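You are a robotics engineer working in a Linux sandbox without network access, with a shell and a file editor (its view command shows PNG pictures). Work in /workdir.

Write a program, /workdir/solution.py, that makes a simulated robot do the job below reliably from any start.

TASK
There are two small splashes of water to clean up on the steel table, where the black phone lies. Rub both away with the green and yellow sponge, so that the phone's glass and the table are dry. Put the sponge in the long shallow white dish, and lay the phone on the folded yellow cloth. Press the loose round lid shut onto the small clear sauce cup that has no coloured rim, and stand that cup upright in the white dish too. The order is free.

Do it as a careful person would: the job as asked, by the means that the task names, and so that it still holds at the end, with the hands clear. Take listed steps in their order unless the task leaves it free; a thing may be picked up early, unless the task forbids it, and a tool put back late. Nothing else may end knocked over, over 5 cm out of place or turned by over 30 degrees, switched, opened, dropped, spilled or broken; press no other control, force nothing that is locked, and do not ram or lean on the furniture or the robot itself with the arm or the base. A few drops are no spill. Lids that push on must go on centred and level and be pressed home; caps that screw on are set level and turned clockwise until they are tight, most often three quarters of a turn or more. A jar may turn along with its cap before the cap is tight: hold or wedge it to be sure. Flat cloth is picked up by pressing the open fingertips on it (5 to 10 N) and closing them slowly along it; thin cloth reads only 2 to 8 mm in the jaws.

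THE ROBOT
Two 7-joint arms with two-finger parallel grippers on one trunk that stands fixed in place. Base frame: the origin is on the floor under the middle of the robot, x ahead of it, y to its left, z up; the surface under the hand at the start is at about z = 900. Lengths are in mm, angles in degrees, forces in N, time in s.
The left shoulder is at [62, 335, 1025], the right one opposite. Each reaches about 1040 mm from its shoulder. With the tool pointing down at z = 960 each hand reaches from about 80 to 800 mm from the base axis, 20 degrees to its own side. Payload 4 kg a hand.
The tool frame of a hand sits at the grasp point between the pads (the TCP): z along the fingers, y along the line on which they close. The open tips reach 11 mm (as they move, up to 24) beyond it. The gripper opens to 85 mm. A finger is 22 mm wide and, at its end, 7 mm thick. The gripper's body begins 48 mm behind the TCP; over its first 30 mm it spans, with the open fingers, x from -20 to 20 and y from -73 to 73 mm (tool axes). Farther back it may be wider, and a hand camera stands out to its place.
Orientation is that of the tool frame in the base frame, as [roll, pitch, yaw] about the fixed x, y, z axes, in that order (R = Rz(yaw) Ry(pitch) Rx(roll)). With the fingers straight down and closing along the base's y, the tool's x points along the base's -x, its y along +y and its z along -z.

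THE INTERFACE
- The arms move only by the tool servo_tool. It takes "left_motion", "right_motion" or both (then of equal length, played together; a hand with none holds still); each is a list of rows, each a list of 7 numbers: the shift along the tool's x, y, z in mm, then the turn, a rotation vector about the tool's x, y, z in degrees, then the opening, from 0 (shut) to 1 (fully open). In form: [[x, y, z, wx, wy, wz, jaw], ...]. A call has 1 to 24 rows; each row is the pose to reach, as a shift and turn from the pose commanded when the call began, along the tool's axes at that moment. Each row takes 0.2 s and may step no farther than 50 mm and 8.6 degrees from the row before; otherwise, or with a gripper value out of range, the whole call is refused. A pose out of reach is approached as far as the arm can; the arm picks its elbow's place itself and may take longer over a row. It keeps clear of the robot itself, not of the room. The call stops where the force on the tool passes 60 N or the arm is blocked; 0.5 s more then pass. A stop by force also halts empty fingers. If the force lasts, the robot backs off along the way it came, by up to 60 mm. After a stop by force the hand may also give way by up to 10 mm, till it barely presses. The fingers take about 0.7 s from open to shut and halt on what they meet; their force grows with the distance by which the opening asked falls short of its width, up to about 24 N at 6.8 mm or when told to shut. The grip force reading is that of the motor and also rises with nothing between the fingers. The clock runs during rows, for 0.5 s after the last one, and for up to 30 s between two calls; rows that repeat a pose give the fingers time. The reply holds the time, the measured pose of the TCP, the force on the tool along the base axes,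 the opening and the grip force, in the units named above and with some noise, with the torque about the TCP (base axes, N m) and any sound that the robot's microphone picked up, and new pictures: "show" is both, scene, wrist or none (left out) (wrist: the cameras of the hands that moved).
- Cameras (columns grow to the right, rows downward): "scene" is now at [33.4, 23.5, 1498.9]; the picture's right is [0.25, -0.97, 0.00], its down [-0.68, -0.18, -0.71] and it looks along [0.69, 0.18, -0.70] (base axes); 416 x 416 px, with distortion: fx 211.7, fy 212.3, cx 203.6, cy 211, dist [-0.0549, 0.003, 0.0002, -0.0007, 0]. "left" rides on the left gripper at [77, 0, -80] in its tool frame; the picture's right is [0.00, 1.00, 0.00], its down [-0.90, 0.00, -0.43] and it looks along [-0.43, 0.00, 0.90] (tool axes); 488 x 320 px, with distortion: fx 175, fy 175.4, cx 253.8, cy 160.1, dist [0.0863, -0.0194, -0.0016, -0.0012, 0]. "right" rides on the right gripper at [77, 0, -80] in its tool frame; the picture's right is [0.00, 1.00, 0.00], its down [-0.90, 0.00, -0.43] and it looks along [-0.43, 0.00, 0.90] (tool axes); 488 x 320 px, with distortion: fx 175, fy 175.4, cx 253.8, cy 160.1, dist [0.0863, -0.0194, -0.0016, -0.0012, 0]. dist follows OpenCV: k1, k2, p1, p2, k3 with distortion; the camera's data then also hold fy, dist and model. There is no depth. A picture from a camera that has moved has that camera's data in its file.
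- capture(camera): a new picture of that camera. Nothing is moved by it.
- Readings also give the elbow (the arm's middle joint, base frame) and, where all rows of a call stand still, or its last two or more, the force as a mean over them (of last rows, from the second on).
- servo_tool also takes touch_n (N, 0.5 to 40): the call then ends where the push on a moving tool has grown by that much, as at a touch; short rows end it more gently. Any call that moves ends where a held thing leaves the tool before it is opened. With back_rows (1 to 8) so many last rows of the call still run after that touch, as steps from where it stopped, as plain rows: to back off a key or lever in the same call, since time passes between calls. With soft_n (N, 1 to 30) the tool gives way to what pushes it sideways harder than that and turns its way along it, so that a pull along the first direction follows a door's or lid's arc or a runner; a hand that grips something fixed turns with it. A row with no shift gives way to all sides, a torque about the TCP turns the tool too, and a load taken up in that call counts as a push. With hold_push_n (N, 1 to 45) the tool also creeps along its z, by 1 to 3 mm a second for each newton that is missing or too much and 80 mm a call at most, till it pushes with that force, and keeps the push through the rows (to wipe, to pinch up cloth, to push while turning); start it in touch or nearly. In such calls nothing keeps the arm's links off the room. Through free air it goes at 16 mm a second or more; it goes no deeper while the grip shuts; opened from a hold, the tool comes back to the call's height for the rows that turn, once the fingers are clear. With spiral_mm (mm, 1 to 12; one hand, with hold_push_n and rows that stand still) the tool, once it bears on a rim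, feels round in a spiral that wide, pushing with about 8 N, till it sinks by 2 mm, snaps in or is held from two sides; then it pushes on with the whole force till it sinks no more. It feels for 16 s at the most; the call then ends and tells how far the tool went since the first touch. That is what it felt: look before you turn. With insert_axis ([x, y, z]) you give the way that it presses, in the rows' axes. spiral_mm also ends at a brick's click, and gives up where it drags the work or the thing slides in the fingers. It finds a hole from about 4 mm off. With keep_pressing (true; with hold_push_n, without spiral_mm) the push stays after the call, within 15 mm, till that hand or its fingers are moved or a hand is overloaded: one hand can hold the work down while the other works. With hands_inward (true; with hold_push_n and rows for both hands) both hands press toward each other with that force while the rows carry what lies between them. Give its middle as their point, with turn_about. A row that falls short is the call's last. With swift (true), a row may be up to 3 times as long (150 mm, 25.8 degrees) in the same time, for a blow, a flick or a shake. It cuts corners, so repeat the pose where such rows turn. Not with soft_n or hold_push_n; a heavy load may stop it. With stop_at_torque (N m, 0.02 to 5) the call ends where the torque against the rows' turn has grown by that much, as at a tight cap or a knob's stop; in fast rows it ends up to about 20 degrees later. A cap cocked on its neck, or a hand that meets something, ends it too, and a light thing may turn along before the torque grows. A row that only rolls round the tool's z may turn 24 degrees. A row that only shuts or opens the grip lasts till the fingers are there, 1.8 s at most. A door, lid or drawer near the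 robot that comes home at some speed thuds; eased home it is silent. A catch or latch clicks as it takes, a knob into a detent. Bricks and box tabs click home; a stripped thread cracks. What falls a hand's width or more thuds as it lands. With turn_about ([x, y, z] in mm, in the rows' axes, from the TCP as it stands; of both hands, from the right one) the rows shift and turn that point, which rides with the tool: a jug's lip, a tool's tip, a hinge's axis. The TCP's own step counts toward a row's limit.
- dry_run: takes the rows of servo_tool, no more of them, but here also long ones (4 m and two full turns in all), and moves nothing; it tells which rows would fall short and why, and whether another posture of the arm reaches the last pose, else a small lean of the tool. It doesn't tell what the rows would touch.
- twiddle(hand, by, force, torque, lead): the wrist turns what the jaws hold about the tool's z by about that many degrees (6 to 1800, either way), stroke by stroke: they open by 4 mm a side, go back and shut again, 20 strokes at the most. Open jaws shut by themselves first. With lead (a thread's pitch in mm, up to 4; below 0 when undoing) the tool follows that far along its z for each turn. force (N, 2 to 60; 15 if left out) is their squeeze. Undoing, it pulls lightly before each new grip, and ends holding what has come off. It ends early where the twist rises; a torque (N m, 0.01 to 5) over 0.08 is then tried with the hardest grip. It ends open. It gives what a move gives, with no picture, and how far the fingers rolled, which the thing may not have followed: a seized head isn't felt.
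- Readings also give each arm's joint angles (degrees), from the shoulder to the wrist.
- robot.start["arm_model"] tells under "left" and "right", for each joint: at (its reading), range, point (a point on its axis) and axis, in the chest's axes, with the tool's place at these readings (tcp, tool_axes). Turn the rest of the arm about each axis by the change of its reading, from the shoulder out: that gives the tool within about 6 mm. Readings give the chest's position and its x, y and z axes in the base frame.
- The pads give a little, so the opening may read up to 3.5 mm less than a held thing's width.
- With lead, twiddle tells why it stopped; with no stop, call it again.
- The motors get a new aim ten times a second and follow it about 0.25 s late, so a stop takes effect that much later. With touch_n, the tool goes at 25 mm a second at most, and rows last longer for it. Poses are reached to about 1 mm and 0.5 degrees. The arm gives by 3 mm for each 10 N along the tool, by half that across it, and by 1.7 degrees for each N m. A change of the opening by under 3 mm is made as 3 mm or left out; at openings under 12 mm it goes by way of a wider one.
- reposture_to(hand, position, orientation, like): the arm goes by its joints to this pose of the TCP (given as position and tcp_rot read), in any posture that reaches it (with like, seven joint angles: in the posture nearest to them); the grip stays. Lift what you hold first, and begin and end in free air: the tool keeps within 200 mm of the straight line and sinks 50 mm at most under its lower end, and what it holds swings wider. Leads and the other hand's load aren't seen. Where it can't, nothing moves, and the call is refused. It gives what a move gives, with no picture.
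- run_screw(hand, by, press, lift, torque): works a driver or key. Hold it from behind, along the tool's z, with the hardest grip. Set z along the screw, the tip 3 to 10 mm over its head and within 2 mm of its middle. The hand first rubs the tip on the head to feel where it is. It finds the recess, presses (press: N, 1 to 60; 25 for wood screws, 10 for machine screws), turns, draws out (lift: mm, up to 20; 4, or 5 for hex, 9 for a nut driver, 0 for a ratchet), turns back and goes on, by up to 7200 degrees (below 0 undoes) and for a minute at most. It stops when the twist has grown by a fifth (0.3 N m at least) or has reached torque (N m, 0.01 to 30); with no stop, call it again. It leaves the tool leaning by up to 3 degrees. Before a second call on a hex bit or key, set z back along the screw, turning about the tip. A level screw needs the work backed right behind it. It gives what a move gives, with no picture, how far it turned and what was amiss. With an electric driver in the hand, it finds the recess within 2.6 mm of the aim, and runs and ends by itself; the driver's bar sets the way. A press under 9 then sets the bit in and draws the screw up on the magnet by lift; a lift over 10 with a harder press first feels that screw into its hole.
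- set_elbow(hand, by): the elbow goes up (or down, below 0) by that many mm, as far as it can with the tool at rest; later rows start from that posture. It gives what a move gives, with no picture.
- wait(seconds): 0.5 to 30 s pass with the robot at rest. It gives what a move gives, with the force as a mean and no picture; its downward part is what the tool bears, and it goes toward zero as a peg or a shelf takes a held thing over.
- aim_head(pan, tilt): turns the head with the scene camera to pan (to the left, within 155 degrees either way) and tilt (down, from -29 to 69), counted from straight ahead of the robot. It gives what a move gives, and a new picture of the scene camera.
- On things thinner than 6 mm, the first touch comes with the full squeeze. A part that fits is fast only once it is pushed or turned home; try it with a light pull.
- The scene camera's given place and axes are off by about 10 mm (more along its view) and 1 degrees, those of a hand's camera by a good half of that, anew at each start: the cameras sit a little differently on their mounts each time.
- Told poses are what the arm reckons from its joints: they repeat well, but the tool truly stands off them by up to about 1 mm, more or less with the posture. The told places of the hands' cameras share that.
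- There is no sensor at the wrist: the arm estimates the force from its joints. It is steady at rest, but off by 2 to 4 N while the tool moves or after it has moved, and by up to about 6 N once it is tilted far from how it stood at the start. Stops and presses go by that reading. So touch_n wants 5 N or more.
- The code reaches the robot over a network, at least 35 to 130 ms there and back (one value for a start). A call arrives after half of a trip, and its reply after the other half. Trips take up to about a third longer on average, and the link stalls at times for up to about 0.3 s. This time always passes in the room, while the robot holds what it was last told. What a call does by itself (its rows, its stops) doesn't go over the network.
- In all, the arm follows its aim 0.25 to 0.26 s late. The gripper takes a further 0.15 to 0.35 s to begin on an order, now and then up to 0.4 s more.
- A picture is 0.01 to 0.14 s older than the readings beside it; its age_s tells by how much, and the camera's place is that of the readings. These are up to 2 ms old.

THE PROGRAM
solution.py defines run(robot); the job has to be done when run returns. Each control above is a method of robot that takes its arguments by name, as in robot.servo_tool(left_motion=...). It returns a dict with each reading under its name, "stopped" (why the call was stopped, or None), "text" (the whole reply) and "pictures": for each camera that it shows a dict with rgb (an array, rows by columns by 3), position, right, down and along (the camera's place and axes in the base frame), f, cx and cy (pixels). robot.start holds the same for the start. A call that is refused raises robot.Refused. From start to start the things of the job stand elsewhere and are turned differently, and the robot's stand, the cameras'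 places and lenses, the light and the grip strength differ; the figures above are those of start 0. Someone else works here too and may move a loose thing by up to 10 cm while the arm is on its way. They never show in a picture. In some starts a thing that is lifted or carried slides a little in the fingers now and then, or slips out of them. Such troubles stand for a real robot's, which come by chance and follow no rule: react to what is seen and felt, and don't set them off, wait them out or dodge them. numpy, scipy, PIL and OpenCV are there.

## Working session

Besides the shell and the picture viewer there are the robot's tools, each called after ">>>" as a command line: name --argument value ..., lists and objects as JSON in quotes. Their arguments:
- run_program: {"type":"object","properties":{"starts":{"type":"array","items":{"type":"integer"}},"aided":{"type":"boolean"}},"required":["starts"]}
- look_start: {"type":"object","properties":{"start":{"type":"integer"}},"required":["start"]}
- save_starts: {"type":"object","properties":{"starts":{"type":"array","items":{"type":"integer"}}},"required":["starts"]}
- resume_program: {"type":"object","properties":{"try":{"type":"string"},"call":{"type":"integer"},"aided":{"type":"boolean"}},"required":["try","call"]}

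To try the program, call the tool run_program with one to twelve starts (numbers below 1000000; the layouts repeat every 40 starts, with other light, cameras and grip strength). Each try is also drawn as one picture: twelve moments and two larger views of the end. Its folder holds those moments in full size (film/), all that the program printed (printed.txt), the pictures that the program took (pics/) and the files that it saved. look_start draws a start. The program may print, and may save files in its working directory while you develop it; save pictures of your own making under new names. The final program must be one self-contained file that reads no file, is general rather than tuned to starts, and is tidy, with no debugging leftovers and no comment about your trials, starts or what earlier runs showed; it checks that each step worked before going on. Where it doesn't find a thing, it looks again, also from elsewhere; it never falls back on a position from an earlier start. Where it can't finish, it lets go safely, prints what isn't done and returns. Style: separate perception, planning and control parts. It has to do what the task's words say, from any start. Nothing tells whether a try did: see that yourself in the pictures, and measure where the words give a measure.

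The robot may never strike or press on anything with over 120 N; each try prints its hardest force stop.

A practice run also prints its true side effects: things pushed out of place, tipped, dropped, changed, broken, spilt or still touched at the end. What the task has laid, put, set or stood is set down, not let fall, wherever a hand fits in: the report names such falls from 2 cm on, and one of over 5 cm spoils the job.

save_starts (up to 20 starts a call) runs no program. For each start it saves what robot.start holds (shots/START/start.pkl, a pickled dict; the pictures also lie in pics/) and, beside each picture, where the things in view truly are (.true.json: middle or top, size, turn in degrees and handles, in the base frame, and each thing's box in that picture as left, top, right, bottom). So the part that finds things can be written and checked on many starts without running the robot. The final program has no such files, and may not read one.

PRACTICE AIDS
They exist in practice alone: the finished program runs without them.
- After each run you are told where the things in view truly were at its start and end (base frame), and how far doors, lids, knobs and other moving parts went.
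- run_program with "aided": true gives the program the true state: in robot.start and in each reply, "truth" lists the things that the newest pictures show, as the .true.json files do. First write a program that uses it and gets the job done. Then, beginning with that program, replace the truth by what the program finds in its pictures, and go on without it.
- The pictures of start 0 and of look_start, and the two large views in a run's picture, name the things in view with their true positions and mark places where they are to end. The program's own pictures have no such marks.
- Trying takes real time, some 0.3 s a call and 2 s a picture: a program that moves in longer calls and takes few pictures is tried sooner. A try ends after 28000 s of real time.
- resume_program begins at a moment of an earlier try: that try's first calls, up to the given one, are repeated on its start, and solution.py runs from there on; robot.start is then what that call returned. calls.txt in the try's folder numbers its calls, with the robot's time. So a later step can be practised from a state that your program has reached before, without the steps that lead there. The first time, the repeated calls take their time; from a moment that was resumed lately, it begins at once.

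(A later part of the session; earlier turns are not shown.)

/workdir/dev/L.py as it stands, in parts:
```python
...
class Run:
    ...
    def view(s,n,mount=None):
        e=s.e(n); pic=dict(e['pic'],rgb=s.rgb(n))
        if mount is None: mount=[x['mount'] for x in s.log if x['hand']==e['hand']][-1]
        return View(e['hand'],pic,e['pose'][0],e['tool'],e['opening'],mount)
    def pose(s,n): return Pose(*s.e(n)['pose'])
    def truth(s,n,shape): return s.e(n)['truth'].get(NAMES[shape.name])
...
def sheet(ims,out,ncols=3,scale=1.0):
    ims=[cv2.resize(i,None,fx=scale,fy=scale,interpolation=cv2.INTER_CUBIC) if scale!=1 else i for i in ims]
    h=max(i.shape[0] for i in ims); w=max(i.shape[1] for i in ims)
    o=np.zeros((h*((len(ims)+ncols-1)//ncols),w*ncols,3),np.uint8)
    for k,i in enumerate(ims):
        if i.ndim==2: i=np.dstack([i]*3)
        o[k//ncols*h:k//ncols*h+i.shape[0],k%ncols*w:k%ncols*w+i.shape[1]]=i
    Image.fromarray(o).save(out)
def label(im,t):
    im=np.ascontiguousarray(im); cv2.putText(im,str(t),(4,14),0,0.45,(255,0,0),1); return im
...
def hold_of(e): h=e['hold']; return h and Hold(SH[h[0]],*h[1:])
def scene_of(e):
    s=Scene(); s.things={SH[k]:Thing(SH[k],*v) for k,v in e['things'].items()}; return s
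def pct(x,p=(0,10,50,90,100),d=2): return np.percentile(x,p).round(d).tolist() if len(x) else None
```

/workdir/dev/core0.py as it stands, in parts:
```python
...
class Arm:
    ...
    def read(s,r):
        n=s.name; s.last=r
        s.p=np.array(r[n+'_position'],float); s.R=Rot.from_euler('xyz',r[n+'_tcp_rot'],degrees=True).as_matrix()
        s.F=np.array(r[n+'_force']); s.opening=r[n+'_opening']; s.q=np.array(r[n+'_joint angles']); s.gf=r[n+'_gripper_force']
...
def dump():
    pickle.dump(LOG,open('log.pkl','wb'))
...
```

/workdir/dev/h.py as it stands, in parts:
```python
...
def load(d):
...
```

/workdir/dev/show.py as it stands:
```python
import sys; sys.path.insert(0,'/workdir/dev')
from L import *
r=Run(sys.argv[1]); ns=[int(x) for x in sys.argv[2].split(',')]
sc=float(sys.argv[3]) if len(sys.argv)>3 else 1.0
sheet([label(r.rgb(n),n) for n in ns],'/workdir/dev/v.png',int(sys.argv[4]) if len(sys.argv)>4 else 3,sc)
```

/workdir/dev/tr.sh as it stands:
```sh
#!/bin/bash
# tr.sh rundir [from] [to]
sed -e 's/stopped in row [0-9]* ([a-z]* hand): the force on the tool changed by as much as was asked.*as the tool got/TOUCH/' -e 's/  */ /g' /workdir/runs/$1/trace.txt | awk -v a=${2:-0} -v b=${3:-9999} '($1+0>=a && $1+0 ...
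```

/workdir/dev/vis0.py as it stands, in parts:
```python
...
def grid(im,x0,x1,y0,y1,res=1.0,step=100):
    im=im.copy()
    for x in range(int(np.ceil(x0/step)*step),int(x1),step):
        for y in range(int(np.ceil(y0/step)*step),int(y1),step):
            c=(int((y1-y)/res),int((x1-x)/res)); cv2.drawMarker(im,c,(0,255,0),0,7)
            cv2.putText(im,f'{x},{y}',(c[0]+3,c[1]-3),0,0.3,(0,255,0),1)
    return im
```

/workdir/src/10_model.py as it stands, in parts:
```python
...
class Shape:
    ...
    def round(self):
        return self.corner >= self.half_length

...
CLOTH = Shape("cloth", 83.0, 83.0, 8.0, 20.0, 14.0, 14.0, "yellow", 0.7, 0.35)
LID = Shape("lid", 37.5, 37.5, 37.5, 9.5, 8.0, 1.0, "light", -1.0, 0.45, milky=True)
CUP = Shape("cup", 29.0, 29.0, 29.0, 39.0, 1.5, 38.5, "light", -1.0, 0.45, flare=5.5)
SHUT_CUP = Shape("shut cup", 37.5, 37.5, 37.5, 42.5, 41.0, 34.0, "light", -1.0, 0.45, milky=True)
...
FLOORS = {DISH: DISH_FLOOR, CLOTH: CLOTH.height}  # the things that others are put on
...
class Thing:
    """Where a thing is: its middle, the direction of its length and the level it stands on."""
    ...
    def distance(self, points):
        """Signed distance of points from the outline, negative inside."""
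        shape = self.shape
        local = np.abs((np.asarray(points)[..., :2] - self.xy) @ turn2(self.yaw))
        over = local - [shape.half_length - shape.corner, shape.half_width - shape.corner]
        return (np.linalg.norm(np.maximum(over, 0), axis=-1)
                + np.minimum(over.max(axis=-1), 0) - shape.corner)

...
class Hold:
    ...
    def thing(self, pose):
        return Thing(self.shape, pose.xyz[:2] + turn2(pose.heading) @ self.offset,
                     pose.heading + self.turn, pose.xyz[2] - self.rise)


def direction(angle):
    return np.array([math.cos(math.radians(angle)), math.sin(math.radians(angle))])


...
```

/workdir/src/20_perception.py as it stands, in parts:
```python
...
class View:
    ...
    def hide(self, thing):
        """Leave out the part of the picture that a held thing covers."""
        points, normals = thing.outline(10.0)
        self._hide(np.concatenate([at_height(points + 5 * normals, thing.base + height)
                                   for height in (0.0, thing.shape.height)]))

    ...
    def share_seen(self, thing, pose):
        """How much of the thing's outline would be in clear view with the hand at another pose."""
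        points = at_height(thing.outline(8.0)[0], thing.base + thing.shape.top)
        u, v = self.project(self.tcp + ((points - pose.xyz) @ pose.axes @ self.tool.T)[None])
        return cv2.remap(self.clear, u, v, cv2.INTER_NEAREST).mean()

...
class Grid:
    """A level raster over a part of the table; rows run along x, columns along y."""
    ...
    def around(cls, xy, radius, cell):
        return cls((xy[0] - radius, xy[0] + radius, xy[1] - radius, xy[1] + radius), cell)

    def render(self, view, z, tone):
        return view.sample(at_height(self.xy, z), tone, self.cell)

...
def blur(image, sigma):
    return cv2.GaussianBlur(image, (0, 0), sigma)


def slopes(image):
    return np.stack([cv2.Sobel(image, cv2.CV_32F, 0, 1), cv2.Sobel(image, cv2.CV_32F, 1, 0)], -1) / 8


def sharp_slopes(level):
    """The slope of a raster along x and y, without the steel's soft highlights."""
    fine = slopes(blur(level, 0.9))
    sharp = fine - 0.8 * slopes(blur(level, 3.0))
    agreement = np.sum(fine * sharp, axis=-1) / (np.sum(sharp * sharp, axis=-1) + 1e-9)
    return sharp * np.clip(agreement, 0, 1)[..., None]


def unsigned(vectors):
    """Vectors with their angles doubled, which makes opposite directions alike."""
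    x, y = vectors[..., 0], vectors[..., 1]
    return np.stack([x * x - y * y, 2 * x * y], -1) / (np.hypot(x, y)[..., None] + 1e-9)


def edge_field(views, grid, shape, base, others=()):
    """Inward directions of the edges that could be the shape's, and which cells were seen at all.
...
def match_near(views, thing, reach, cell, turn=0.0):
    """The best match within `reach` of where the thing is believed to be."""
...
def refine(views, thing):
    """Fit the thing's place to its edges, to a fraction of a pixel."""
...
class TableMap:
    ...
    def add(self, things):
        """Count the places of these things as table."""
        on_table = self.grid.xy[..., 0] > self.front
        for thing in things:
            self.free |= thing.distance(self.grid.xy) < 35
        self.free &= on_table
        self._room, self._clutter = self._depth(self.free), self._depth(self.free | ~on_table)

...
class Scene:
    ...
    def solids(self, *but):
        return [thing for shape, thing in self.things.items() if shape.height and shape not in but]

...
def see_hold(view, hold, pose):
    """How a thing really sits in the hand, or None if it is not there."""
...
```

View /workdir/dev/v.png

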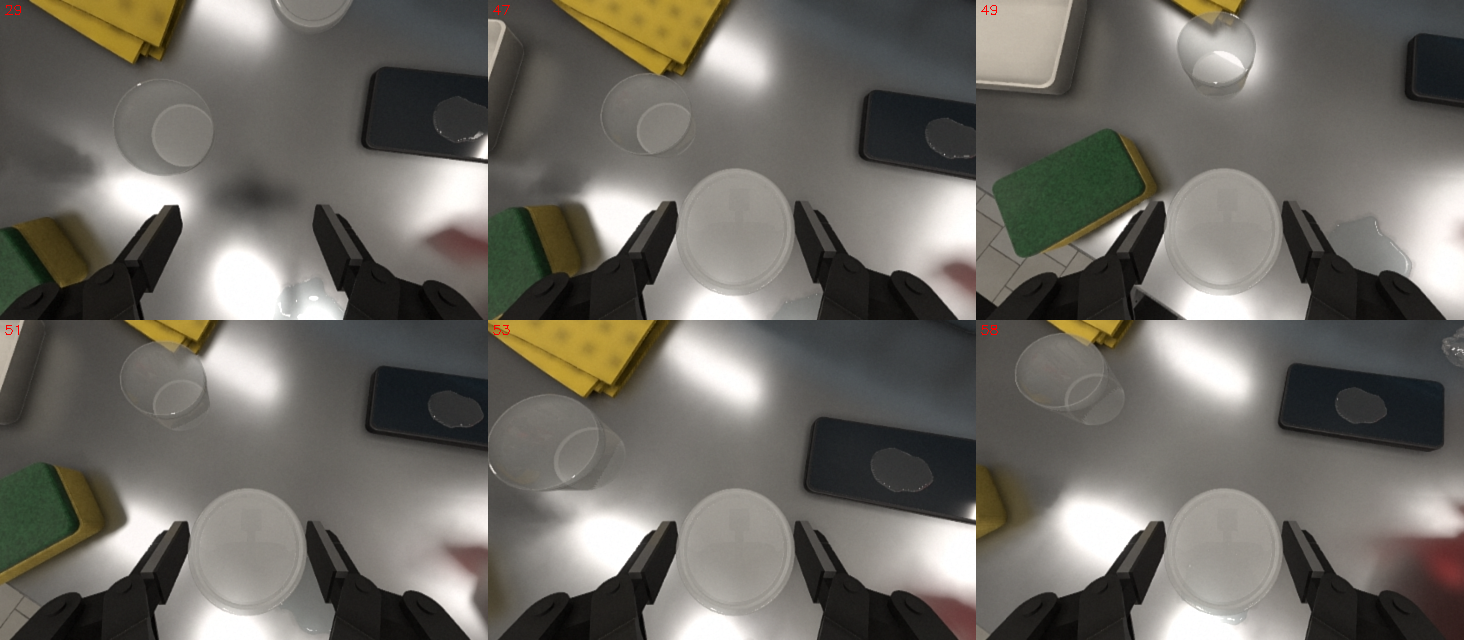

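```bash
cd /workdir && cat > dev/c1.py <<'EOF'
import sys; sys.path.insert(0,'/workdir/dev')
from L import *
r=Run('018_start0')
for n in (29,47,49,51,53,58):
    e=r.e(n); v=r.view(n); t=np.array(r.truth(n,CUP)['centre'][:2])
    h=hold_of(e)
    if h: see_hold(v,h,r.pose(n))
    m=match_near([v],Thing(CUP,t),6,2.0)
    print(n,t,m.xy-t,m.score,'slant',np.linalg.norm(t-v.origin[:2])/(v.origin[2]-900), refine([v],m).xy-t, e['things']['cup'])
EOF
python dev/c1.py
```

```text
29 [659.  28.] [1. 1.] 0.8030463457107544 slant 0.40771396658057396 [ 0.3 -0.2] (array([674.3, -33.5]), np.float64(-4.610934621958966e-07), np.float64(900.0))
47 [652.  56.] [1. 5.] 0.4598305821418762 slant 0.5693404205534731 [0.1 1.3] (array([659.3,  27.8]), np.float64(6.655645399740373e-07), np.float64(900.0))
49 [652.  56.] [ 3. -5.] 0.13197734951972961 slant 0.7266985289126741 [0.3 1.3] (array([570.7,  53.6]), np.float64(1.8916632739040274e-07), np.float64(900.0))
51 [652.  56.] [-1.  3.] 0.3977683186531067 slant 0.7851616415520395 [0.3 1.1] (array([570.7,  53.6]), np.float64(1.8916632739040274e-07), np.float64(900.0))
53 [652.  56.] [3. 5.] 0.35495662689208984 slant 0.890041800821201 [0.  1.3] (array([570.7,  53.6]), np.float64(1.8916632739040274e-07), np.float64(900.0))
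58 [652.  56.] [1. 3.] 0.46701866388320923 slant 1.0485947793381212 [0.6 1.5] (array([598.1,  -4.2]), np.float64(-2.7542902528399274e-06), np.float64(900.0))
```

```bash
cd /workdir && cat > dev/c2.py <<'EOF'
import sys; sys.path.insert(0,'/workdir/dev')
from L import *
from scipy import fft
def smap(field,seen,grid,r,uns):
    ang=np.arange(0,360,3.0); nrm=np.array([direction(a) for a in ang]); pts=r*nrm
    inward=unsigned(nrm) if uns else -nrm
    R=int(r/grid.cell)+2; K=np.zeros((3,2*R+1,2*R+1),np.float32)
    for k,w in zip(K,(*inward.T,1.0)): np.add.at(k,tuple(R+np.round(pts/grid.cell).astype(int).T),w/len(pts))
    f=lambda a,k: cv2.filter2D(np.float32(a),-1,k,borderType=cv2.BORDER_CONSTANT)
    return (f(field[...,0],K[0])+f(field[...,1],K[1]))/np.maximum(f(seen,K[2]),0.6)
def ridge(level,s=0.9):
    l=blur(level,s)
    xx=cv2.Sobel(l,cv2.CV_32F,0,2)/4; yy=cv2.Sobel(l,cv2.CV_32F,2,0)/4; xy=cv2.Sobel(l,cv2.CV_32F,1,1)/4
    return -np.stack([xx-yy,2*xy],-1)   # doubled angle, + for bright ridge
D=[]
for d in sorted(glob.glob('/workdir/runs/01[68]_*')):
    r=Run(os.path.basename(d))
    for e in r.log:
        c=e['truth'].get('sauce cup'); l=e['truth'].get('sauce cup lid')
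        if not c or not l or not e['things'] or 'lid' not in e['things'] and not e['hold']: continue
        t=np.array(c['centre'][:2])
        if np.linalg.norm(t-l['centre'][:2])<40 or c['centre'][2]!=920: continue
        v=r.view(e['n']); h=hold_of(e)
        if h: v.hide(h.thing(r.pose(e['n'])))
        sl=np.linalg.norm(t-v.origin[:2])/(v.origin[2]-900)
        if sl>1.1 or v.share_seen(Thing(CUP,t),r.pose(e['n']))<0.8: continue
        sc=scene_of(e); oth=sc.solids(CUP,*FLOORS)
        D.append((os.path.basename(d),e['n'],v,t,sl,oth))
print(len(D))
pickle.dump(D,open('/tmp/cupD.pkl','wb'))
EOF
python dev/c2.py; cat > dev/c3.py <<'EOF'
exec(open('/workdir/dev/c2.py').read().split('D=[]')[0])
D=pickle.load(open('/tmp/cupD.pkl','rb'))
res={}
for name,n,v,t,sl,oth in D:
    g=Grid.around(t,170,2.0); away=np.linalg.norm(g.xy-t,axis=-1)
    def norm(a,e): return a/(np.linalg.norm(a,axis=-1,keepdims=True)+e)
    def mask(f,seen):
        f=f*seen[...,None]
        for o in oth: f[o.distance(g.xy)<8]=0
        return f
    lb,sb=g.render(v,901.5,'light'); lr,sr=g.render(v,938.5,'light')
    M={}
    M['bot']=smap(mask(norm(sharp_slopes(lb),0.008),sb),sb,g,29,False)
    M['botu']=smap(mask(norm(unsigned(sharp_slopes(lb)),0.008),sb),sb,g,28.5,True)
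    M['rimu']=smap(mask(norm(unsigned(sharp_slopes(lr)),0.008),sr),sr,g,35,True)
    M['ridge']=smap(mask(norm(ridge(lr),0.008),sr),sr,g,34.5,True)
    M['ridge4']=smap(mask(norm(ridge(lr,0.6),0.008),sr),sr,g,34.5,True)
    M['bot+rimu']=(M['bot']+M['rimu'])/2
    M['botu+rimu']=(M['botu']+M['rimu'])/2
    M['bot+ridge']=(M['bot']+M['ridge'])/2
    M['botu+ridge']=(M['botu']+M['ridge'])/2
    M['all']=(M['bot']+M['ridge']+M['rimu']+M['botu'])/4
    for k,m in M.items():
        res.setdefault(k,[]).append((m[away<6].max(),m[(away>20)&(away<135)].max(),sl))
for k,a in res.items():
    a=np.array(a); print(f'{k:12s} true',pct(a[:,0],(0,5,20,50)),'false',pct(a[:,1],(50,80,95,100)),'margin',pct(a[:,0]-a[:,1],(0,5,20,50)))
EOF
python dev/c3.py
```

```text
49
bot          true [0.03, 0.09, 0.25, 0.67] false [0.52, 0.57, 0.62, 0.69] margin [-0.54, -0.4, -0.28, 0.16]
botu         true [0.42, 0.48, 0.57, 0.68] false [0.4, 0.48, 0.55, 0.6] margin [-0.09, 0.03, 0.1, 0.25]
rimu         true [0.36, 0.42, 0.46, 0.54] false [0.45, 0.5, 0.56, 0.65] margin [-0.12, -0.08, -0.01, 0.09]
ridge        true [0.12, 0.17, 0.31, 0.41] false [0.41, 0.48, 0.56, 0.58] margin [-0.34, -0.23, -0.12, -0.03]
ridge4       true [0.14, 0.24, 0.35, 0.47] false [0.4, 0.47, 0.52, 0.56] margin [-0.26, -0.19, -0.06, 0.06]
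bot+rimu     true [0.17, 0.25, 0.35, 0.56] false [0.35, 0.41, 0.47, 0.51] margin [-0.3, -0.11, 0.01, 0.22]
botu+rimu    true [0.45, 0.47, 0.52, 0.6] false [0.29, 0.36, 0.44, 0.48] margin [0.04, 0.08, 0.21, 0.28]
bot+ridge    true [0.12, 0.2, 0.3, 0.43] false [0.31, 0.38, 0.42, 0.47] margin [-0.21, -0.15, -0.04, 0.11]
botu+ridge   true [0.31, 0.35, 0.39, 0.49] false [0.28, 0.34, 0.42, 0.47] margin [-0.03, 0.05, 0.11, 0.17]
all          true [0.27, 0.29, 0.4, 0.5] false [0.28, 0.33, 0.4, 0.42] margin [-0.12, -0.04, 0.12, 0.21]
```

```bash
cd /workdir && cat > dev/c4.py <<'EOF'
exec(open('/workdir/dev/c2.py').read().split('D=[]')[0])
D=pickle.load(open('/tmp/cupD.pkl','rb'))
print([ (d[0][4:],d[1],round(d[4],1),int(d[2].origin[2]-900)) for d in D])
ims=[]
for name,n,v,t,sl,oth in D[::2][:24]:
    g=Grid.around(t,60,0.6)
    lr,sr=g.render(v,938.5,'light'); lr=lr-blur(lr,12)
    im=np.clip(128+lr*600,0,255).astype(np.uint8)[::-1,::-1]
    ims.append(label(np.dstack([im]*3),f'{n} {sl:.1f} {v.origin[2]-900:.0f}'))
sheet(ims,'/workdir/dev/v.png',6)
EOF
python dev/c4.py
```

```text
[('start0', 29, np.float64(0.1), 169), ('start0', 33, np.float64(0.8), 206), ('start0', 41, np.float64(1.0), 235), ('start0', 53, np.float64(0.4), 177), ('start11', 29, np.float64(0.0), 158), ('start11', 37, np.float64(1.0), 195), ('start11', 53, np.float64(0.5), 162), ('start2', 29, np.float64(0.1), 184), ('start2', 41, np.float64(0.9), 250), ('start2', 53, np.float64(0.4), 191), ('start34', 31, np.float64(0.1), 164), ('start34', 43, np.float64(0.9), 231), ('start34', 56, np.float64(0.4), 169), ('start0', 29, np.float64(0.4), 170), ('start0', 33, np.float64(1.0), 206), ('start0', 47, np.float64(0.6), 177), ('start0', 49, np.float64(0.7), 178), ('start0', 51, np.float64(0.8), 177), ('start0', 53, np.float64(0.9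), 163), ('start0', 56, np.float64(0.9), 177), ('start0', 58, np.float64(1.0), 178), ('start0', 100, np.float64(0.4), 176), ('start0', 102, np.float64(0.1), 175), ('start0', 105, np.float64(0.4), 185), ('start0', 109, np.float64(0.4), 124), ('start0', 112, np.float64(0.3), 172), ('start0', 114, np.float64(0.4), 171), ('start1', 29, np.float64(0.1), 157), ('start1', 47, np.float64(0.5), 161), ('start11', 29, np.float64(0.1), 157), ('start11', 47, np.float64(0.5), 161), ('start27', 27, np.float64(0.5), 189), ('start27', 29, np.float64(0.1), 186), ('start27', 47, np.float64(0.4), 192), ('start38', 30, np.float64(0.1), 175), ('start38', 33, np.float64(1.0), 172), ('start38', 49, np.float64(0.8), 160), ('start38', 52, np.float64(0.7), 168), ('start38', 87, np.float64(0.1), 176), ('start38', 101, np.float64(0.5), 163), ('start38', 155, np.float64(0.4), 336), ('start38', 164, np.float64(0.7), 327), ('start38', 166, np.float64(0.3), 326), ('start38', 169, np.float64(0.9), 181), ('start38', 171, np.float64(0.1), 175), ('start38', 185, np.float64(0.5), 167), ('start9', 27, np.float64(0.5), 189), ('start9', 29, np.float64(0.1), 184), ('start9', 47, np.float64(0.4), 188)]
```

View /workdir/dev/v.png

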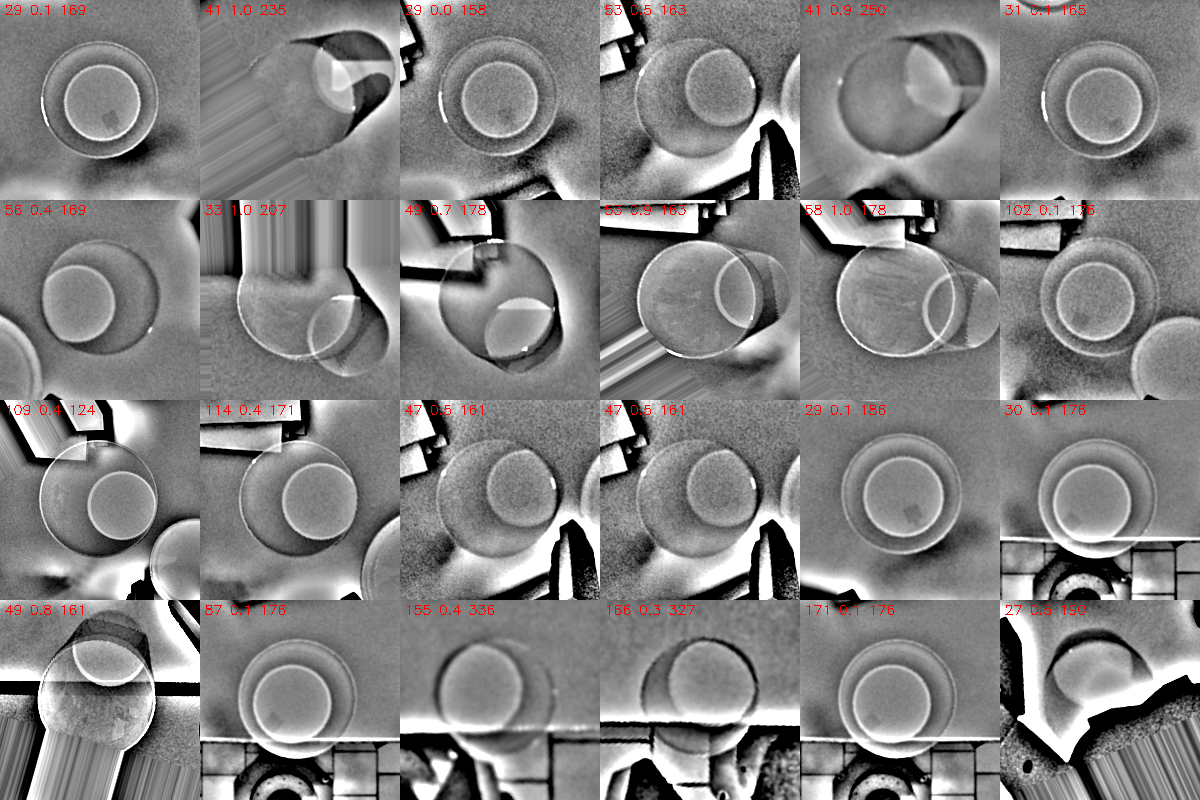

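```bash
cd /workdir && cat > dev/c3.py <<'EOF'
exec(open('/workdir/dev/c2.py').read().split('D=[]')[0])
D=pickle.load(open('/tmp/cupD.pkl','rb'))
res={}
def norm(a,e): return a/(np.linalg.norm(a,axis=-1,keepdims=True)+e)
for name,n,v,t,sl,oth in D:
  if v.origin[2]>1160: continue
  for cell in (1.5,2.0,2.4):
    g=Grid.around(t,170,cell); away=np.linalg.norm(g.xy-t,axis=-1)
    om=np.ones(away.shape,bool)
    for o in oth: om&=o.distance(g.xy)>8
    def mask(f,seen): return f*(seen&om)[...,None]
    lb,sb=g.render(v,901.5,'light'); lr,sr=g.render(v,938.5,'light')
    def f0(l,e=0.008): return norm(unsigned(sharp_slopes(l)),e)
    def f1(l,e=0.004): return norm(blur(unsigned(sharp_slopes(l)),0.8),e)
    def f2(l,e=0.004):
        h=l-blur(l,2.0); return norm(blur(unsigned(slopes(blur(h,0.6))),0.8),e)
    def f3(l,e=0.004):
        h=l-cv2.medianBlur(l,5); return norm(blur(unsigned(slopes(blur(h,0.6))),0.8),e)
    def f4(l,e=0.003):
        h=l-blur(l,1.5); soft=np.linalg.norm(slopes(blur(l,3.0)),axis=-1,keepdims=True)
        return norm(blur(unsigned(slopes(blur(h,0.6))),0.8),e+0.15*soft)
    M={}
    for k,f in dict(f0=f0,f1=f1,f2=f2,f3=f3,f4=f4).items():
        b=smap(mask(f(lb),sb),sb,g,28.7,True); r=smap(mask(f(lr),sr),sr,g,35,True)
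        M[f'{k} {cell}']=(b+r)/2
    for k,m in M.items():
        res.setdefault(k,[]).append((m[away<6].max(),m[(away>20)&(away<135)].max(),sl))
for k,a in sorted(res.items()):
    a=np.array(a); print(f'{k:12s} true',pct(a[:,0],(0,5,20,50)),'false',pct(a[:,1],(50,80,95,100)),'margin',pct(a[:,0]-a[:,1],(0,5,20,50)))
EOF
python dev/c3.py
```

```text
f0 1.5       true [0.46, 0.5, 0.53, 0.59] false [0.27, 0.33, 0.36, 0.42] margin [0.12, 0.19, 0.26, 0.31]
f0 2.0       true [0.46, 0.47, 0.52, 0.59] false [0.29, 0.36, 0.42, 0.48] margin [0.05, 0.11, 0.21, 0.28]
f0 2.4       true [0.41, 0.45, 0.52, 0.6] false [0.3, 0.38, 0.47, 0.5] margin [-0.06, 0.04, 0.2, 0.29]
f1 1.5       true [0.56, 0.58, 0.65, 0.7] false [0.33, 0.38, 0.46, 0.51] margin [0.13, 0.19, 0.3, 0.38]
f1 2.0       true [0.53, 0.54, 0.62, 0.69] false [0.36, 0.41, 0.53, 0.56] margin [0.0, 0.14, 0.24, 0.35]
f1 2.4       true [0.5, 0.51, 0.61, 0.67] false [0.37, 0.44, 0.56, 0.57] margin [-0.06, 0.06, 0.2, 0.33]
f2 1.5       true [0.57, 0.59, 0.66, 0.74] false [0.29, 0.33, 0.45, 0.49] margin [0.29, 0.3, 0.35, 0.42]
f2 2.0       true [0.56, 0.6, 0.64, 0.71] false [0.33, 0.38, 0.49, 0.5] margin [0.15, 0.26, 0.3, 0.38]
f2 2.4       true [0.55, 0.58, 0.62, 0.69] false [0.35, 0.42, 0.48, 0.53] margin [0.02, 0.21, 0.28, 0.36]
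f3 1.5       true [0.36, 0.37, 0.43, 0.53] false [0.22, 0.24, 0.4, 0.47] margin [0.14, 0.16, 0.23, 0.29]
f3 2.0       true [0.33, 0.36, 0.43, 0.5] false [0.24, 0.28, 0.45, 0.48] margin [0.09, 0.13, 0.17, 0.24]
f3 2.4       true [0.3, 0.36, 0.44, 0.49] false [0.26, 0.32, 0.44, 0.46] margin [0.06, 0.1, 0.13, 0.22]
f4 1.5       true [0.48, 0.5, 0.58, 0.65] false [0.23, 0.27, 0.34, 0.37] margin [0.28, 0.3, 0.35, 0.39]
f4 2.0       true [0.46, 0.51, 0.56, 0.63] false [0.25, 0.31, 0.37, 0.38] margin [0.18, 0.27, 0.31, 0.35]
f4 2.4       true [0.45, 0.51, 0.54, 0.61] false [0.26, 0.34, 0.37, 0.38] margin [0.07, 0.21, 0.28, 0.34]
```

```bash
cd /workdir && cat > dev/c5.py <<'EOF'
exec(open('/workdir/dev/c2.py').read().split('D=[]')[0])
D={'lid':[],'shut':[]}
for d in sorted(glob.glob('/workdir/runs/01[68]_*')):
    r=Run(os.path.basename(d))
    for e in r.log:
        c=e['truth'].get('sauce cup'); l=e['truth'].get('sauce cup lid')
        if not c or not l or not e['things'] or l.get('tilt',0)>3: continue
        if e['hold'] and e['hold'][0] in('lid','shut cup'): continue
        t=np.array(l['centre'][:2]); z=l['centre'][2]
        if z==905: k,sh,base='lid',LID,900
        elif z in(937,938,939,941,942,943) and np.linalg.norm(t-c['centre'][:2])<4: k,sh,base='shut',SHUT_CUP,900 if z<940 else 904
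        else: continue
        v=r.view(e['n']); h=hold_of(e)
        if h: v.hide(h.thing(r.pose(e['n'])))
        sl=np.linalg.norm(t-v.origin[:2])/(v.origin[2]-900)
        if sl>1.0 or v.origin[2]>1160 or v.share_seen(Thing(sh,t,0,base),r.pose(e['n']))<0.8: continue
        sc=scene_of(e); oth=sc.solids(sh,*FLOORS)
        D[k].append((os.path.basename(d),e['n'],v,t,sl,oth,base))
def norm(a,e): return a/(np.linalg.norm(a,axis=-1,keepdims=True)+e)
def lines(l):
    h=l-blur(l,1.5); soft=np.linalg.norm(slopes(blur(l,3.0)),axis=-1,keepdims=True)
    return blur(unsigned(slopes(blur(h,0.6))),0.8),soft
for k,sh in (('lid',LID),('shut',SHUT_CUP)):
  res={}; print(k,len(D[k]))
  for name,n,v,t,sl,oth,base in D[k]:
    for cell in (1.5,3.1):
        g=Grid.around(t,170,cell); away=np.linalg.norm(g.xy-t,axis=-1)
        om=np.ones(away.shape,bool)
        for o in oth: om&=o.distance(g.xy)>8
        def mask(f,seen): return f*(seen&om)[...,None]
        l,s=g.render(v,base+sh.top,'light'); p,_=g.render(v,base+sh.top,'pale')
        M={}
        M['old']=smap(mask(norm(unsigned(sharp_slopes(l))+unsigned(sharp_slopes(p)),0.008),s),s,g,37.5,True)
        a,sa=lines(l); b,sb=lines(p)
        f=mask(norm(a,0.003+0.15*sa),s); f2=mask(norm(a+b,0.003+0.15*(sa+sb)),s)
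        for r_ in (34,36,37.5,38.5): M[f'new {r_}']=smap(f,s,g,r_,True)
        M['new+pale']=smap(f2,s,g,37.5,True)
        M['new 34+38']=(M['new 34']+M['new 38.5'])/2
        for kk,m in M.items(): res.setdefault(f'{cell} {kk}',[]).append((m[away<6].max(),m[(away>20)&(away<135)].max(),sl))
  for kk,a in sorted(res.items()):
    a=np.array(a); print(f'{kk:14s} true',pct(a[:,0],(0,5,20,50)),'false',pct(a[:,1],(50,80,95,100)),'margin',pct(a[:,0]-a[:,1],(0,5,20,50)))
EOF
python dev/c5.py
```

```text
lid 56
1.5 new 34     true [0.61, 0.63, 0.66, 0.68] false [0.31, 0.35, 0.44, 0.48] margin [0.15, 0.25, 0.33, 0.37]
1.5 new 34+38  true [0.59, 0.61, 0.66, 0.71] false [0.28, 0.31, 0.42, 0.48] margin [0.11, 0.27, 0.35, 0.42]
1.5 new 36     true [0.62, 0.64, 0.68, 0.72] false [0.32, 0.34, 0.46, 0.52] margin [0.12, 0.24, 0.33, 0.4]
1.5 new 37.5   true [0.59, 0.65, 0.7, 0.74] false [0.32, 0.37, 0.46, 0.53] margin [0.06, 0.22, 0.36, 0.42]
1.5 new 38.5   true [0.55, 0.65, 0.7, 0.75] false [0.31, 0.38, 0.48, 0.54] margin [0.02, 0.21, 0.35, 0.43]
1.5 new+pale   true [0.59, 0.67, 0.7, 0.74] false [0.32, 0.37, 0.44, 0.53] margin [0.06, 0.24, 0.33, 0.42]
1.5 old        true [0.59, 0.72, 0.8, 0.87] false [0.41, 0.47, 0.59, 0.62] margin [0.04, 0.27, 0.33, 0.44]
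3.1 new 34     true [0.48, 0.57, 0.63, 0.72] false [0.4, 0.48, 0.58, 0.67] margin [0.07, 0.11, 0.19, 0.28]
3.1 new 34+38  true [0.49, 0.56, 0.64, 0.75] false [0.35, 0.45, 0.52, 0.61] margin [0.04, 0.17, 0.24, 0.33]
3.1 new 36     true [0.5, 0.57, 0.66, 0.76] false [0.37, 0.47, 0.54, 0.62] margin [0.04, 0.16, 0.23, 0.33]
3.1 new 37.5   true [0.51, 0.58, 0.66, 0.78] false [0.39, 0.47, 0.56, 0.6] margin [-0.02, 0.13, 0.25, 0.35]
3.1 new 38.5   true [0.49, 0.57, 0.65, 0.78] false [0.39, 0.48, 0.55, 0.6] margin [-0.04, 0.12, 0.25, 0.35]
3.1 new+pale   true [0.51, 0.59, 0.65, 0.78] false [0.39, 0.48, 0.53, 0.61] margin [-0.02, 0.15, 0.25, 0.35]
3.1 old        true [0.48, 0.56, 0.76, 0.89] false [0.48, 0.57, 0.63, 0.75] margin [-0.05, 0.06, 0.24, 0.36]
shut 286
1.5 new 34     true [0.52, 0.58, 0.61, 0.68] false [0.36, 0.42, 0.46, 0.61] margin [0.08, 0.2, 0.25, 0.31]
1.5 new 34+38  true [0.52, 0.56, 0.58, 0.64] false [0.31, 0.35, 0.4, 0.56] margin [0.06, 0.2, 0.24, 0.37]
1.5 new 36     true [0.55, 0.6, 0.62, 0.69] false [0.35, 0.41, 0.45, 0.6] margin [0.07, 0.21, 0.27, 0.35]
1.5 new 37.5   true [0.48, 0.58, 0.61, 0.66] false [0.34, 0.4, 0.45, 0.6] margin [0.02, 0.17, 0.25, 0.36]
1.5 new 38.5   true [0.44, 0.55, 0.59, 0.64] false [0.33, 0.39, 0.44, 0.57] margin [-0.02, 0.14, 0.24, 0.36]
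1.5 new+pale   true [0.53, 0.58, 0.62, 0.68] false [0.35, 0.4, 0.44, 0.61] margin [0.03, 0.18, 0.25, 0.36]
1.5 old        true [0.52, 0.62, 0.68, 0.74] false [0.42, 0.47, 0.55, 0.6] margin [0.01, 0.11, 0.27, 0.37]
3.1 new 34     true [0.44, 0.48, 0.52, 0.59] false [0.44, 0.51, 0.54, 0.59] margin [-0.11, 0.0, 0.12, 0.2]
3.1 new 34+38  true [0.42, 0.47, 0.53, 0.6] false [0.41, 0.45, 0.49, 0.55] margin [-0.07, 0.0, 0.15, 0.23]
3.1 new 36     true [0.43, 0.49, 0.55, 0.63] false [0.43, 0.48, 0.51, 0.57] margin [-0.09, 0.0, 0.14, 0.24]
3.1 new 37.5   true [0.42, 0.48, 0.55, 0.63] false [0.43, 0.47, 0.51, 0.6] margin [-0.11, 0.0, 0.12, 0.24]
3.1 new 38.5   true [0.41, 0.48, 0.55, 0.63] false [0.43, 0.48, 0.52, 0.58] margin [-0.11, 0.01, 0.12, 0.23]
3.1 new+pale   true [0.49, 0.52, 0.66, 0.72] false [0.43, 0.47, 0.58, 0.61] margin [-0.11, 0.09, 0.22, 0.3]
3.1 old        true [0.47, 0.52, 0.72, 0.78] false [0.52, 0.63, 0.69, 0.72] margin [-0.19, -0.07, 0.19, 0.28]
```

```bash
cd /workdir && dev/tr.sh 018_start0 225 275 150 | grep -v ' \. [lr] ' | grep -v see_hold
```

```text
228 381.5 match -> phone [ 781.2 -187.5] yaw 109 base 900.0 s=0.94 err [0.2 0.5] z 904.0 tilt 0
228 381.5 wetness -> phone 0.21
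228 381.5 pick phone 
228 381.5 pull_closer phone
230 383.3 match -> phone [ 780.9 -187.6] yaw 109 base 900.0 s=0.96 err [-0.1 0.4] z 904.0 tilt 0
234 390.1 truth moved mobile phone [781.0, -188.0, 904.0] -> [693.0, -216.0, 904.0] 0
236 391.9 match -> phone [ 694.1 -218.6] yaw 109 base 900.0 s=0.94 err [ 1.1 -2.6] z 904.0 tilt 0
240 402.7 match -> phone [ 694.3 -216.5] yaw 109 base 900.0 s=0.95 err [ 1.3 -0.5] z 904.0 tilt 0
241 403.6 line_up -> left lean 36.0 heading -71 stretch 702
246 410.1 truth moved mobile phone [694.0, -216.0, 905.0] -> [694.0, -216.0, 940.0] 1
247 410.1 bring cloth 
248 414.3 truth moved mobile phone [694.0, -216.0, 940.0] -> [685.0, 155.0, 939.0] 0
249 414.3 match -> cloth [763.8 140.5] yaw 1 base 900.0 s=0.43 err [-16.2 -14.5] z 910.0 tilt 0
250 415.5 truth moved mobile phone [685.0, 155.0, 939.0] -> [673.0, 140.0, 941.0] 0
251 415.5 match -> cloth [766.9 155.3] yaw 6 base 900.0 s=0.40 err [-13.1 0.3] z 910.0 tilt 0
252 416.7 truth moved mobile phone [673.0, 140.0, 941.0] -> [675.0, 154.0, 939.0] 0
253 416.7 match -> cloth [766.9 157.6] yaw -1 base 900.0 s=0.37 err [-13.1 2.6] z 910.0 tilt 0
254 417.9 truth moved mobile phone [675.0, 154.0, 939.0] -> [676.0, 157.0, 940.0] 1
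255 417.9 match -> cloth [721.6 152.6] yaw 6 base 900.0 s=0.31 err [-58.4 -2.4] z 910.0 tilt 0
256 419.4 truth moved mobile phone [676.0, 158.0, 940.0] -> [653.0, 92.0, 941.0] 0
257 419.4 match -> cloth [762.4 151.4] yaw 15 base 900.0 s=0.45 err [-17.6 -3.6] z 910.0 tilt 0
258 421.1 truth moved mobile phone [653.0, 92.0, 941.0] -> [671.0, 152.0, 939.0] 1
259 421.1 match -> cloth [705.2 144.5] yaw 1 base 900.0 s=0.26 err [-74.8 -10.5] z 910.0 tilt 0
260 422.6 truth moved mobile phone [671.0, 152.0, 939.0] -> [649.0, 86.0, 940.0] 0
261 422.6 match -> cloth [787.4 160.7] yaw 1 base 900.0 s=0.46 err [7.4 5.7] z 910.0 tilt 0
262 424.4 truth moved mobile phone [649.0, 86.0, 940.0] -> [696.0, 160.0, 940.0] 0
263 424.4 match -> cloth [776.5 151.1] yaw 2 base 900.0 s=0.84 err [-3.5 -3.9] z 910.0 tilt 0
264 425.5 truth moved mobile phone [696.0, 160.0, 940.0] -> [685.0, 151.0, 940.0] 1
265 425.5 match -> cloth [770.2 159.2] yaw 2 base 900.0 s=0.58 err [-9.8 4.2] z 910.0 tilt 0
266 426.7 truth moved mobile phone [685.0, 151.0, 940.0] -> [679.0, 159.0, 940.0] 1
267 426.7 match -> cloth [764.1 160. ] yaw 2 base 900.0 s=0.46 err [-15.9 5. ] z 910.0 tilt 0
267 426.7 !! Trouble('the cloth is not where it was')
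267 426.7 take_stock
267 426.7 let_go
267 426.7 set_aside
268 429.1 truth moved mobile phone [679.0, 159.0, 940.0] -> [548.0, 29.0, 940.0] 0
268 429.1 set_down phone [550. 30.] yaw 330 base 900.0 s=1.00 err [2. 1.] z 940.0 tilt 0
269 430.9 truth moved mobile phone [548.0, 29.0, 940.0] -> [549.0, 30.0, 915.0] 0
270 433.9 truth moved mobile phone [549.0, 30.0, 915.0] -> [550.0, 29.0, 905.0] 0
270 433.9 lower -> -0.2
273 437.1 match -> phone [549.7 29.5] yaw 150 base 900.0 s=0.95 err [0.7 0.5] z 904.0 tilt 0
```

```bash
cd /workdir && grep -n '!!\|wetness' runs/018_start{11,9,27,38,1}/trace.txt | cut -c10-170
```

```text
start11/trace.txt:84: 91  155.4      !! Trouble('the sponge has slipped out')
start11/trace.txt:106:131  229.6      !! Trouble('the sponge has slipped out')
start11/trace.txt:223:236  435.1      wetness -> splash 0.88
start11/trace.txt:226:242  442.0      wetness -> phone 1.06
start11/trace.txt:293:293  529.3      wetness -> splash 0.72
start11/trace.txt:296:299  536.1      wetness -> phone 1.37
start11/trace.txt:305:308  549.5      !! Trouble('the sponge has slipped out')
start11/trace.txt:327:348  620.4      !! Trouble('the sponge has slipped out')
start11/trace.txt:349:388  695.5      !! Trouble('the sponge has slipped out')
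start11/trace.txt:432:471  844.4      wetness -> splash 1.04
start11/trace.txt:435:477  850.9      wetness -> phone 0.95
start11/trace.txt:499:530  957.7      wetness -> splash 0.97
start11/trace.txt:502:536  964.7      wetness -> phone 1.28
start9/trace.txt:180:157  282.7      wetness -> splash 0.75
start9/trace.txt:183:163  290.0      wetness -> phone 0.33
start27/trace.txt:191:163  289.3      wetness -> splash 0.52
start27/trace.txt:194:169  296.0      wetness -> phone 0.23
start38/trace.txt:43: 57  105.2        !! Trouble('the right arm did not arrive (stopped in row 11 (right hand): the held thing left the tool; the commanded pose
start38/trace.txt:121:139  239.4        !! Trouble('the cup is not where it was')
start38/trace.txt:308:293  513.1      wetness -> splash 0.59
start38/trace.txt:311:299  521.0      wetness -> phone 1.20
start38/trace.txt:387:358  623.2      wetness -> splash 0.75
start38/trace.txt:390:364  629.5      wetness -> phone 0.49
start1/trace.txt:188:160  292.5      wetness -> splash 0.47
start1/trace.txt:191:166  298.9      wetness -> phone 0.73
```

```bash
cd /workdir && python dev/show.py 018_start0 249,251,253,257,261,263
```

```text
(no output)
```

View /workdir/dev/v.png

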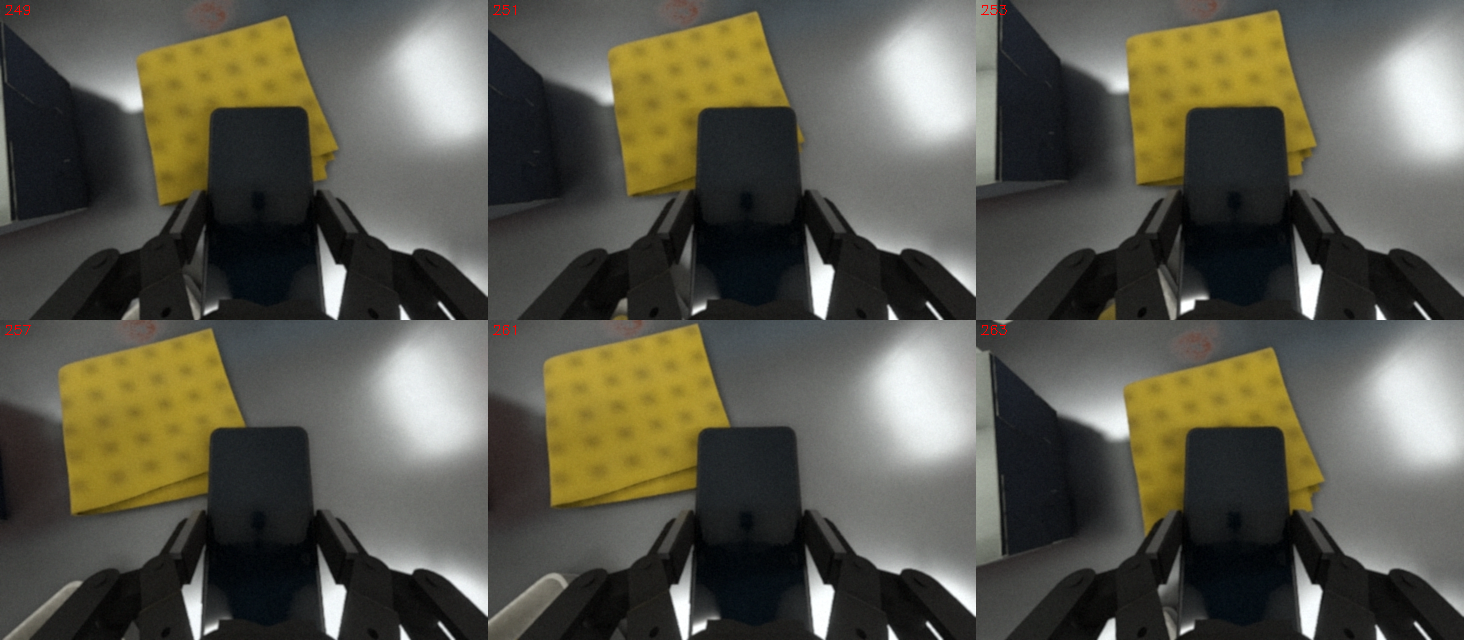

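```bash
cd /workdir && cat > dev/c6.py <<'EOF'
import sys; sys.path.insert(0,'/workdir/dev')
from L import *
r=Run('018_start0'); ims=[]
for n in (249,253,263):
    e=r.e(n); v=r.view(n); h=hold_of(e); print(see_hold(v,h,r.pose(n)) is None)
    g=Grid.around(np.array([780,155.]),CLOTH.radius+60,6.9)
    l,s=g.render(v,914,'yellow'); f,c=edge_field([v],g,CLOTH,900)
    print(l.max(),np.percentile(l,[5,50,80]))
    ims+= [np.uint8(np.clip(l*120+40,0,255))*1, np.uint8(np.dstack([128+120*f[...,0],128+120*f[...,1],s*128]))]
sheet([cv2.resize(i[::-1,::-1],(330,330),interpolation=cv2.INTER_NEAREST) for i in ims],'/workdir/dev/v.png',4)
EOF
python dev/c6.py
```

```text
False
0.80795765 [-0.5 -0.3 -0.3]
False
0.81534797 [-0.5 -0.3 -0.3]
False
0.8765807 [-0.4 -0.3 -0.2]
```

View /workdir/dev/v.png

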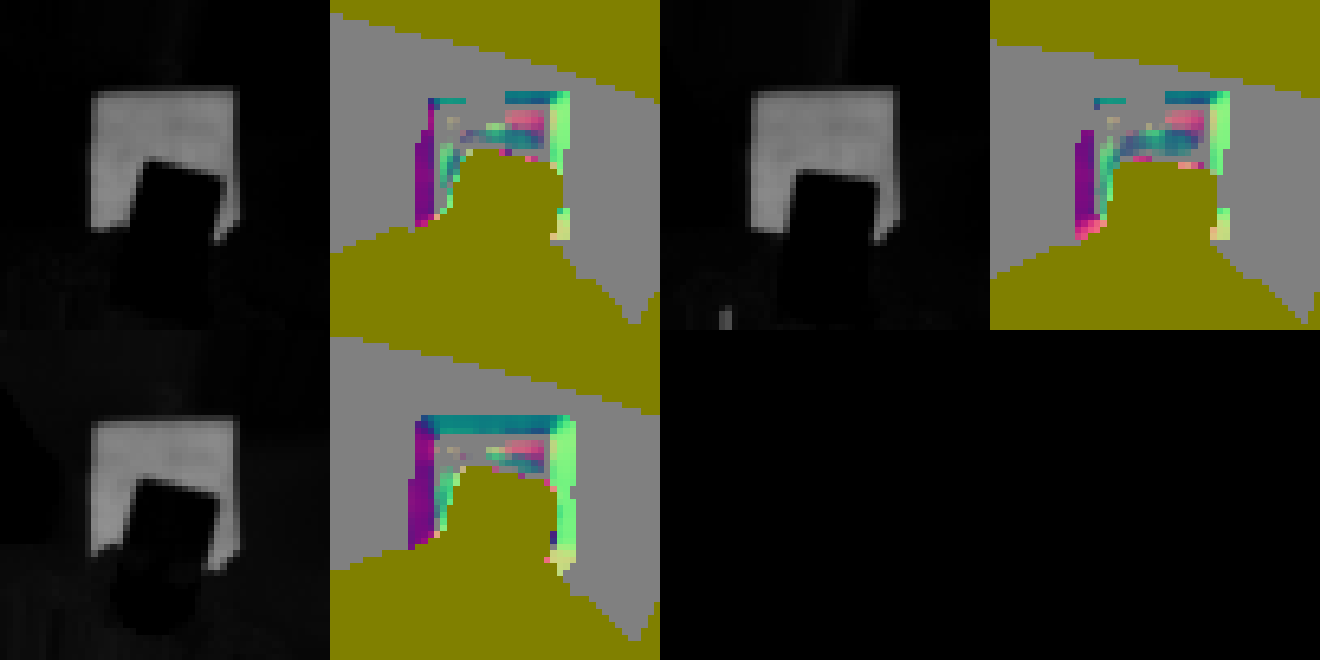

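```bash
cd /workdir && dev/tr.sh 018_start11 82 95 150;  dev/tr.sh 018_start11 124 133 150 | tail -5; grep see_hold runs/018_start11/trace.txt | grep -v 'lid\|cup\|phone' | awk '{print $1, $NF=="None" ? "None" : $(NF-9) $(NF-8) $(NF-7)}' | tr '\n' ';'; python dev/show.py 018_start11 91,131,308,242,299,536
```

```text
 84 146.8 match -> sponge [543.5 -28.1] yaw 115 base 900.0 s=0.90 err [ 1.5 -0.1] z 916.0 tilt None
 85 147.8 line_up -> right lean 41.0 heading 115 stretch 598
 86 150.7 . r [549.5 -39.5 939.9] F [-2.1 -3.4 0. ] w 85.1 
 87 152.3 . r [546.3 -34.9 934. ] F [-0.8 -2.7 -0.7] w 85.1 
 90 155.4 truth moved sponge [542.0, -27.0, 916.0] -> [541.0, -26.0, 944.0] 
 91 155.4 see_hold -> None
 91 155.4 !! Trouble('the sponge has slipped out')
 91 155.4 take_stock
 91 155.4 let_go
 92 155.4 see_hold -> None
 93 157.2 truth moved sponge [541.0, -26.0, 944.0] -> [542.0, -29.0, 916.0] 
131 229.6 !! Trouble('the sponge has slipped out')
131 229.6 take_stock
131 229.6 let_go
132 229.6 see_hold -> None
133 231.4 truth moved sponge [542.0, -26.0, 943.0] -> [546.0, -27.0, 916.0] 
91 None;92 None;131 None;132 None;171 None;173 None;175 None;183 None;185 None;187 None;195 None;203 None;211 None;219 None;222 None;224 None;251 None;253 None;255 None;263 None;265 None;267 None;275 None;279 None;281 None;308 None;309 None;348 None;349 None;388 None;389 None;428 None;431 None;433 None;441 None;443 None;445 None;453 None;457 None;459 None;487 None;495 None;503 None;511 None;515 None;517 None;
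```

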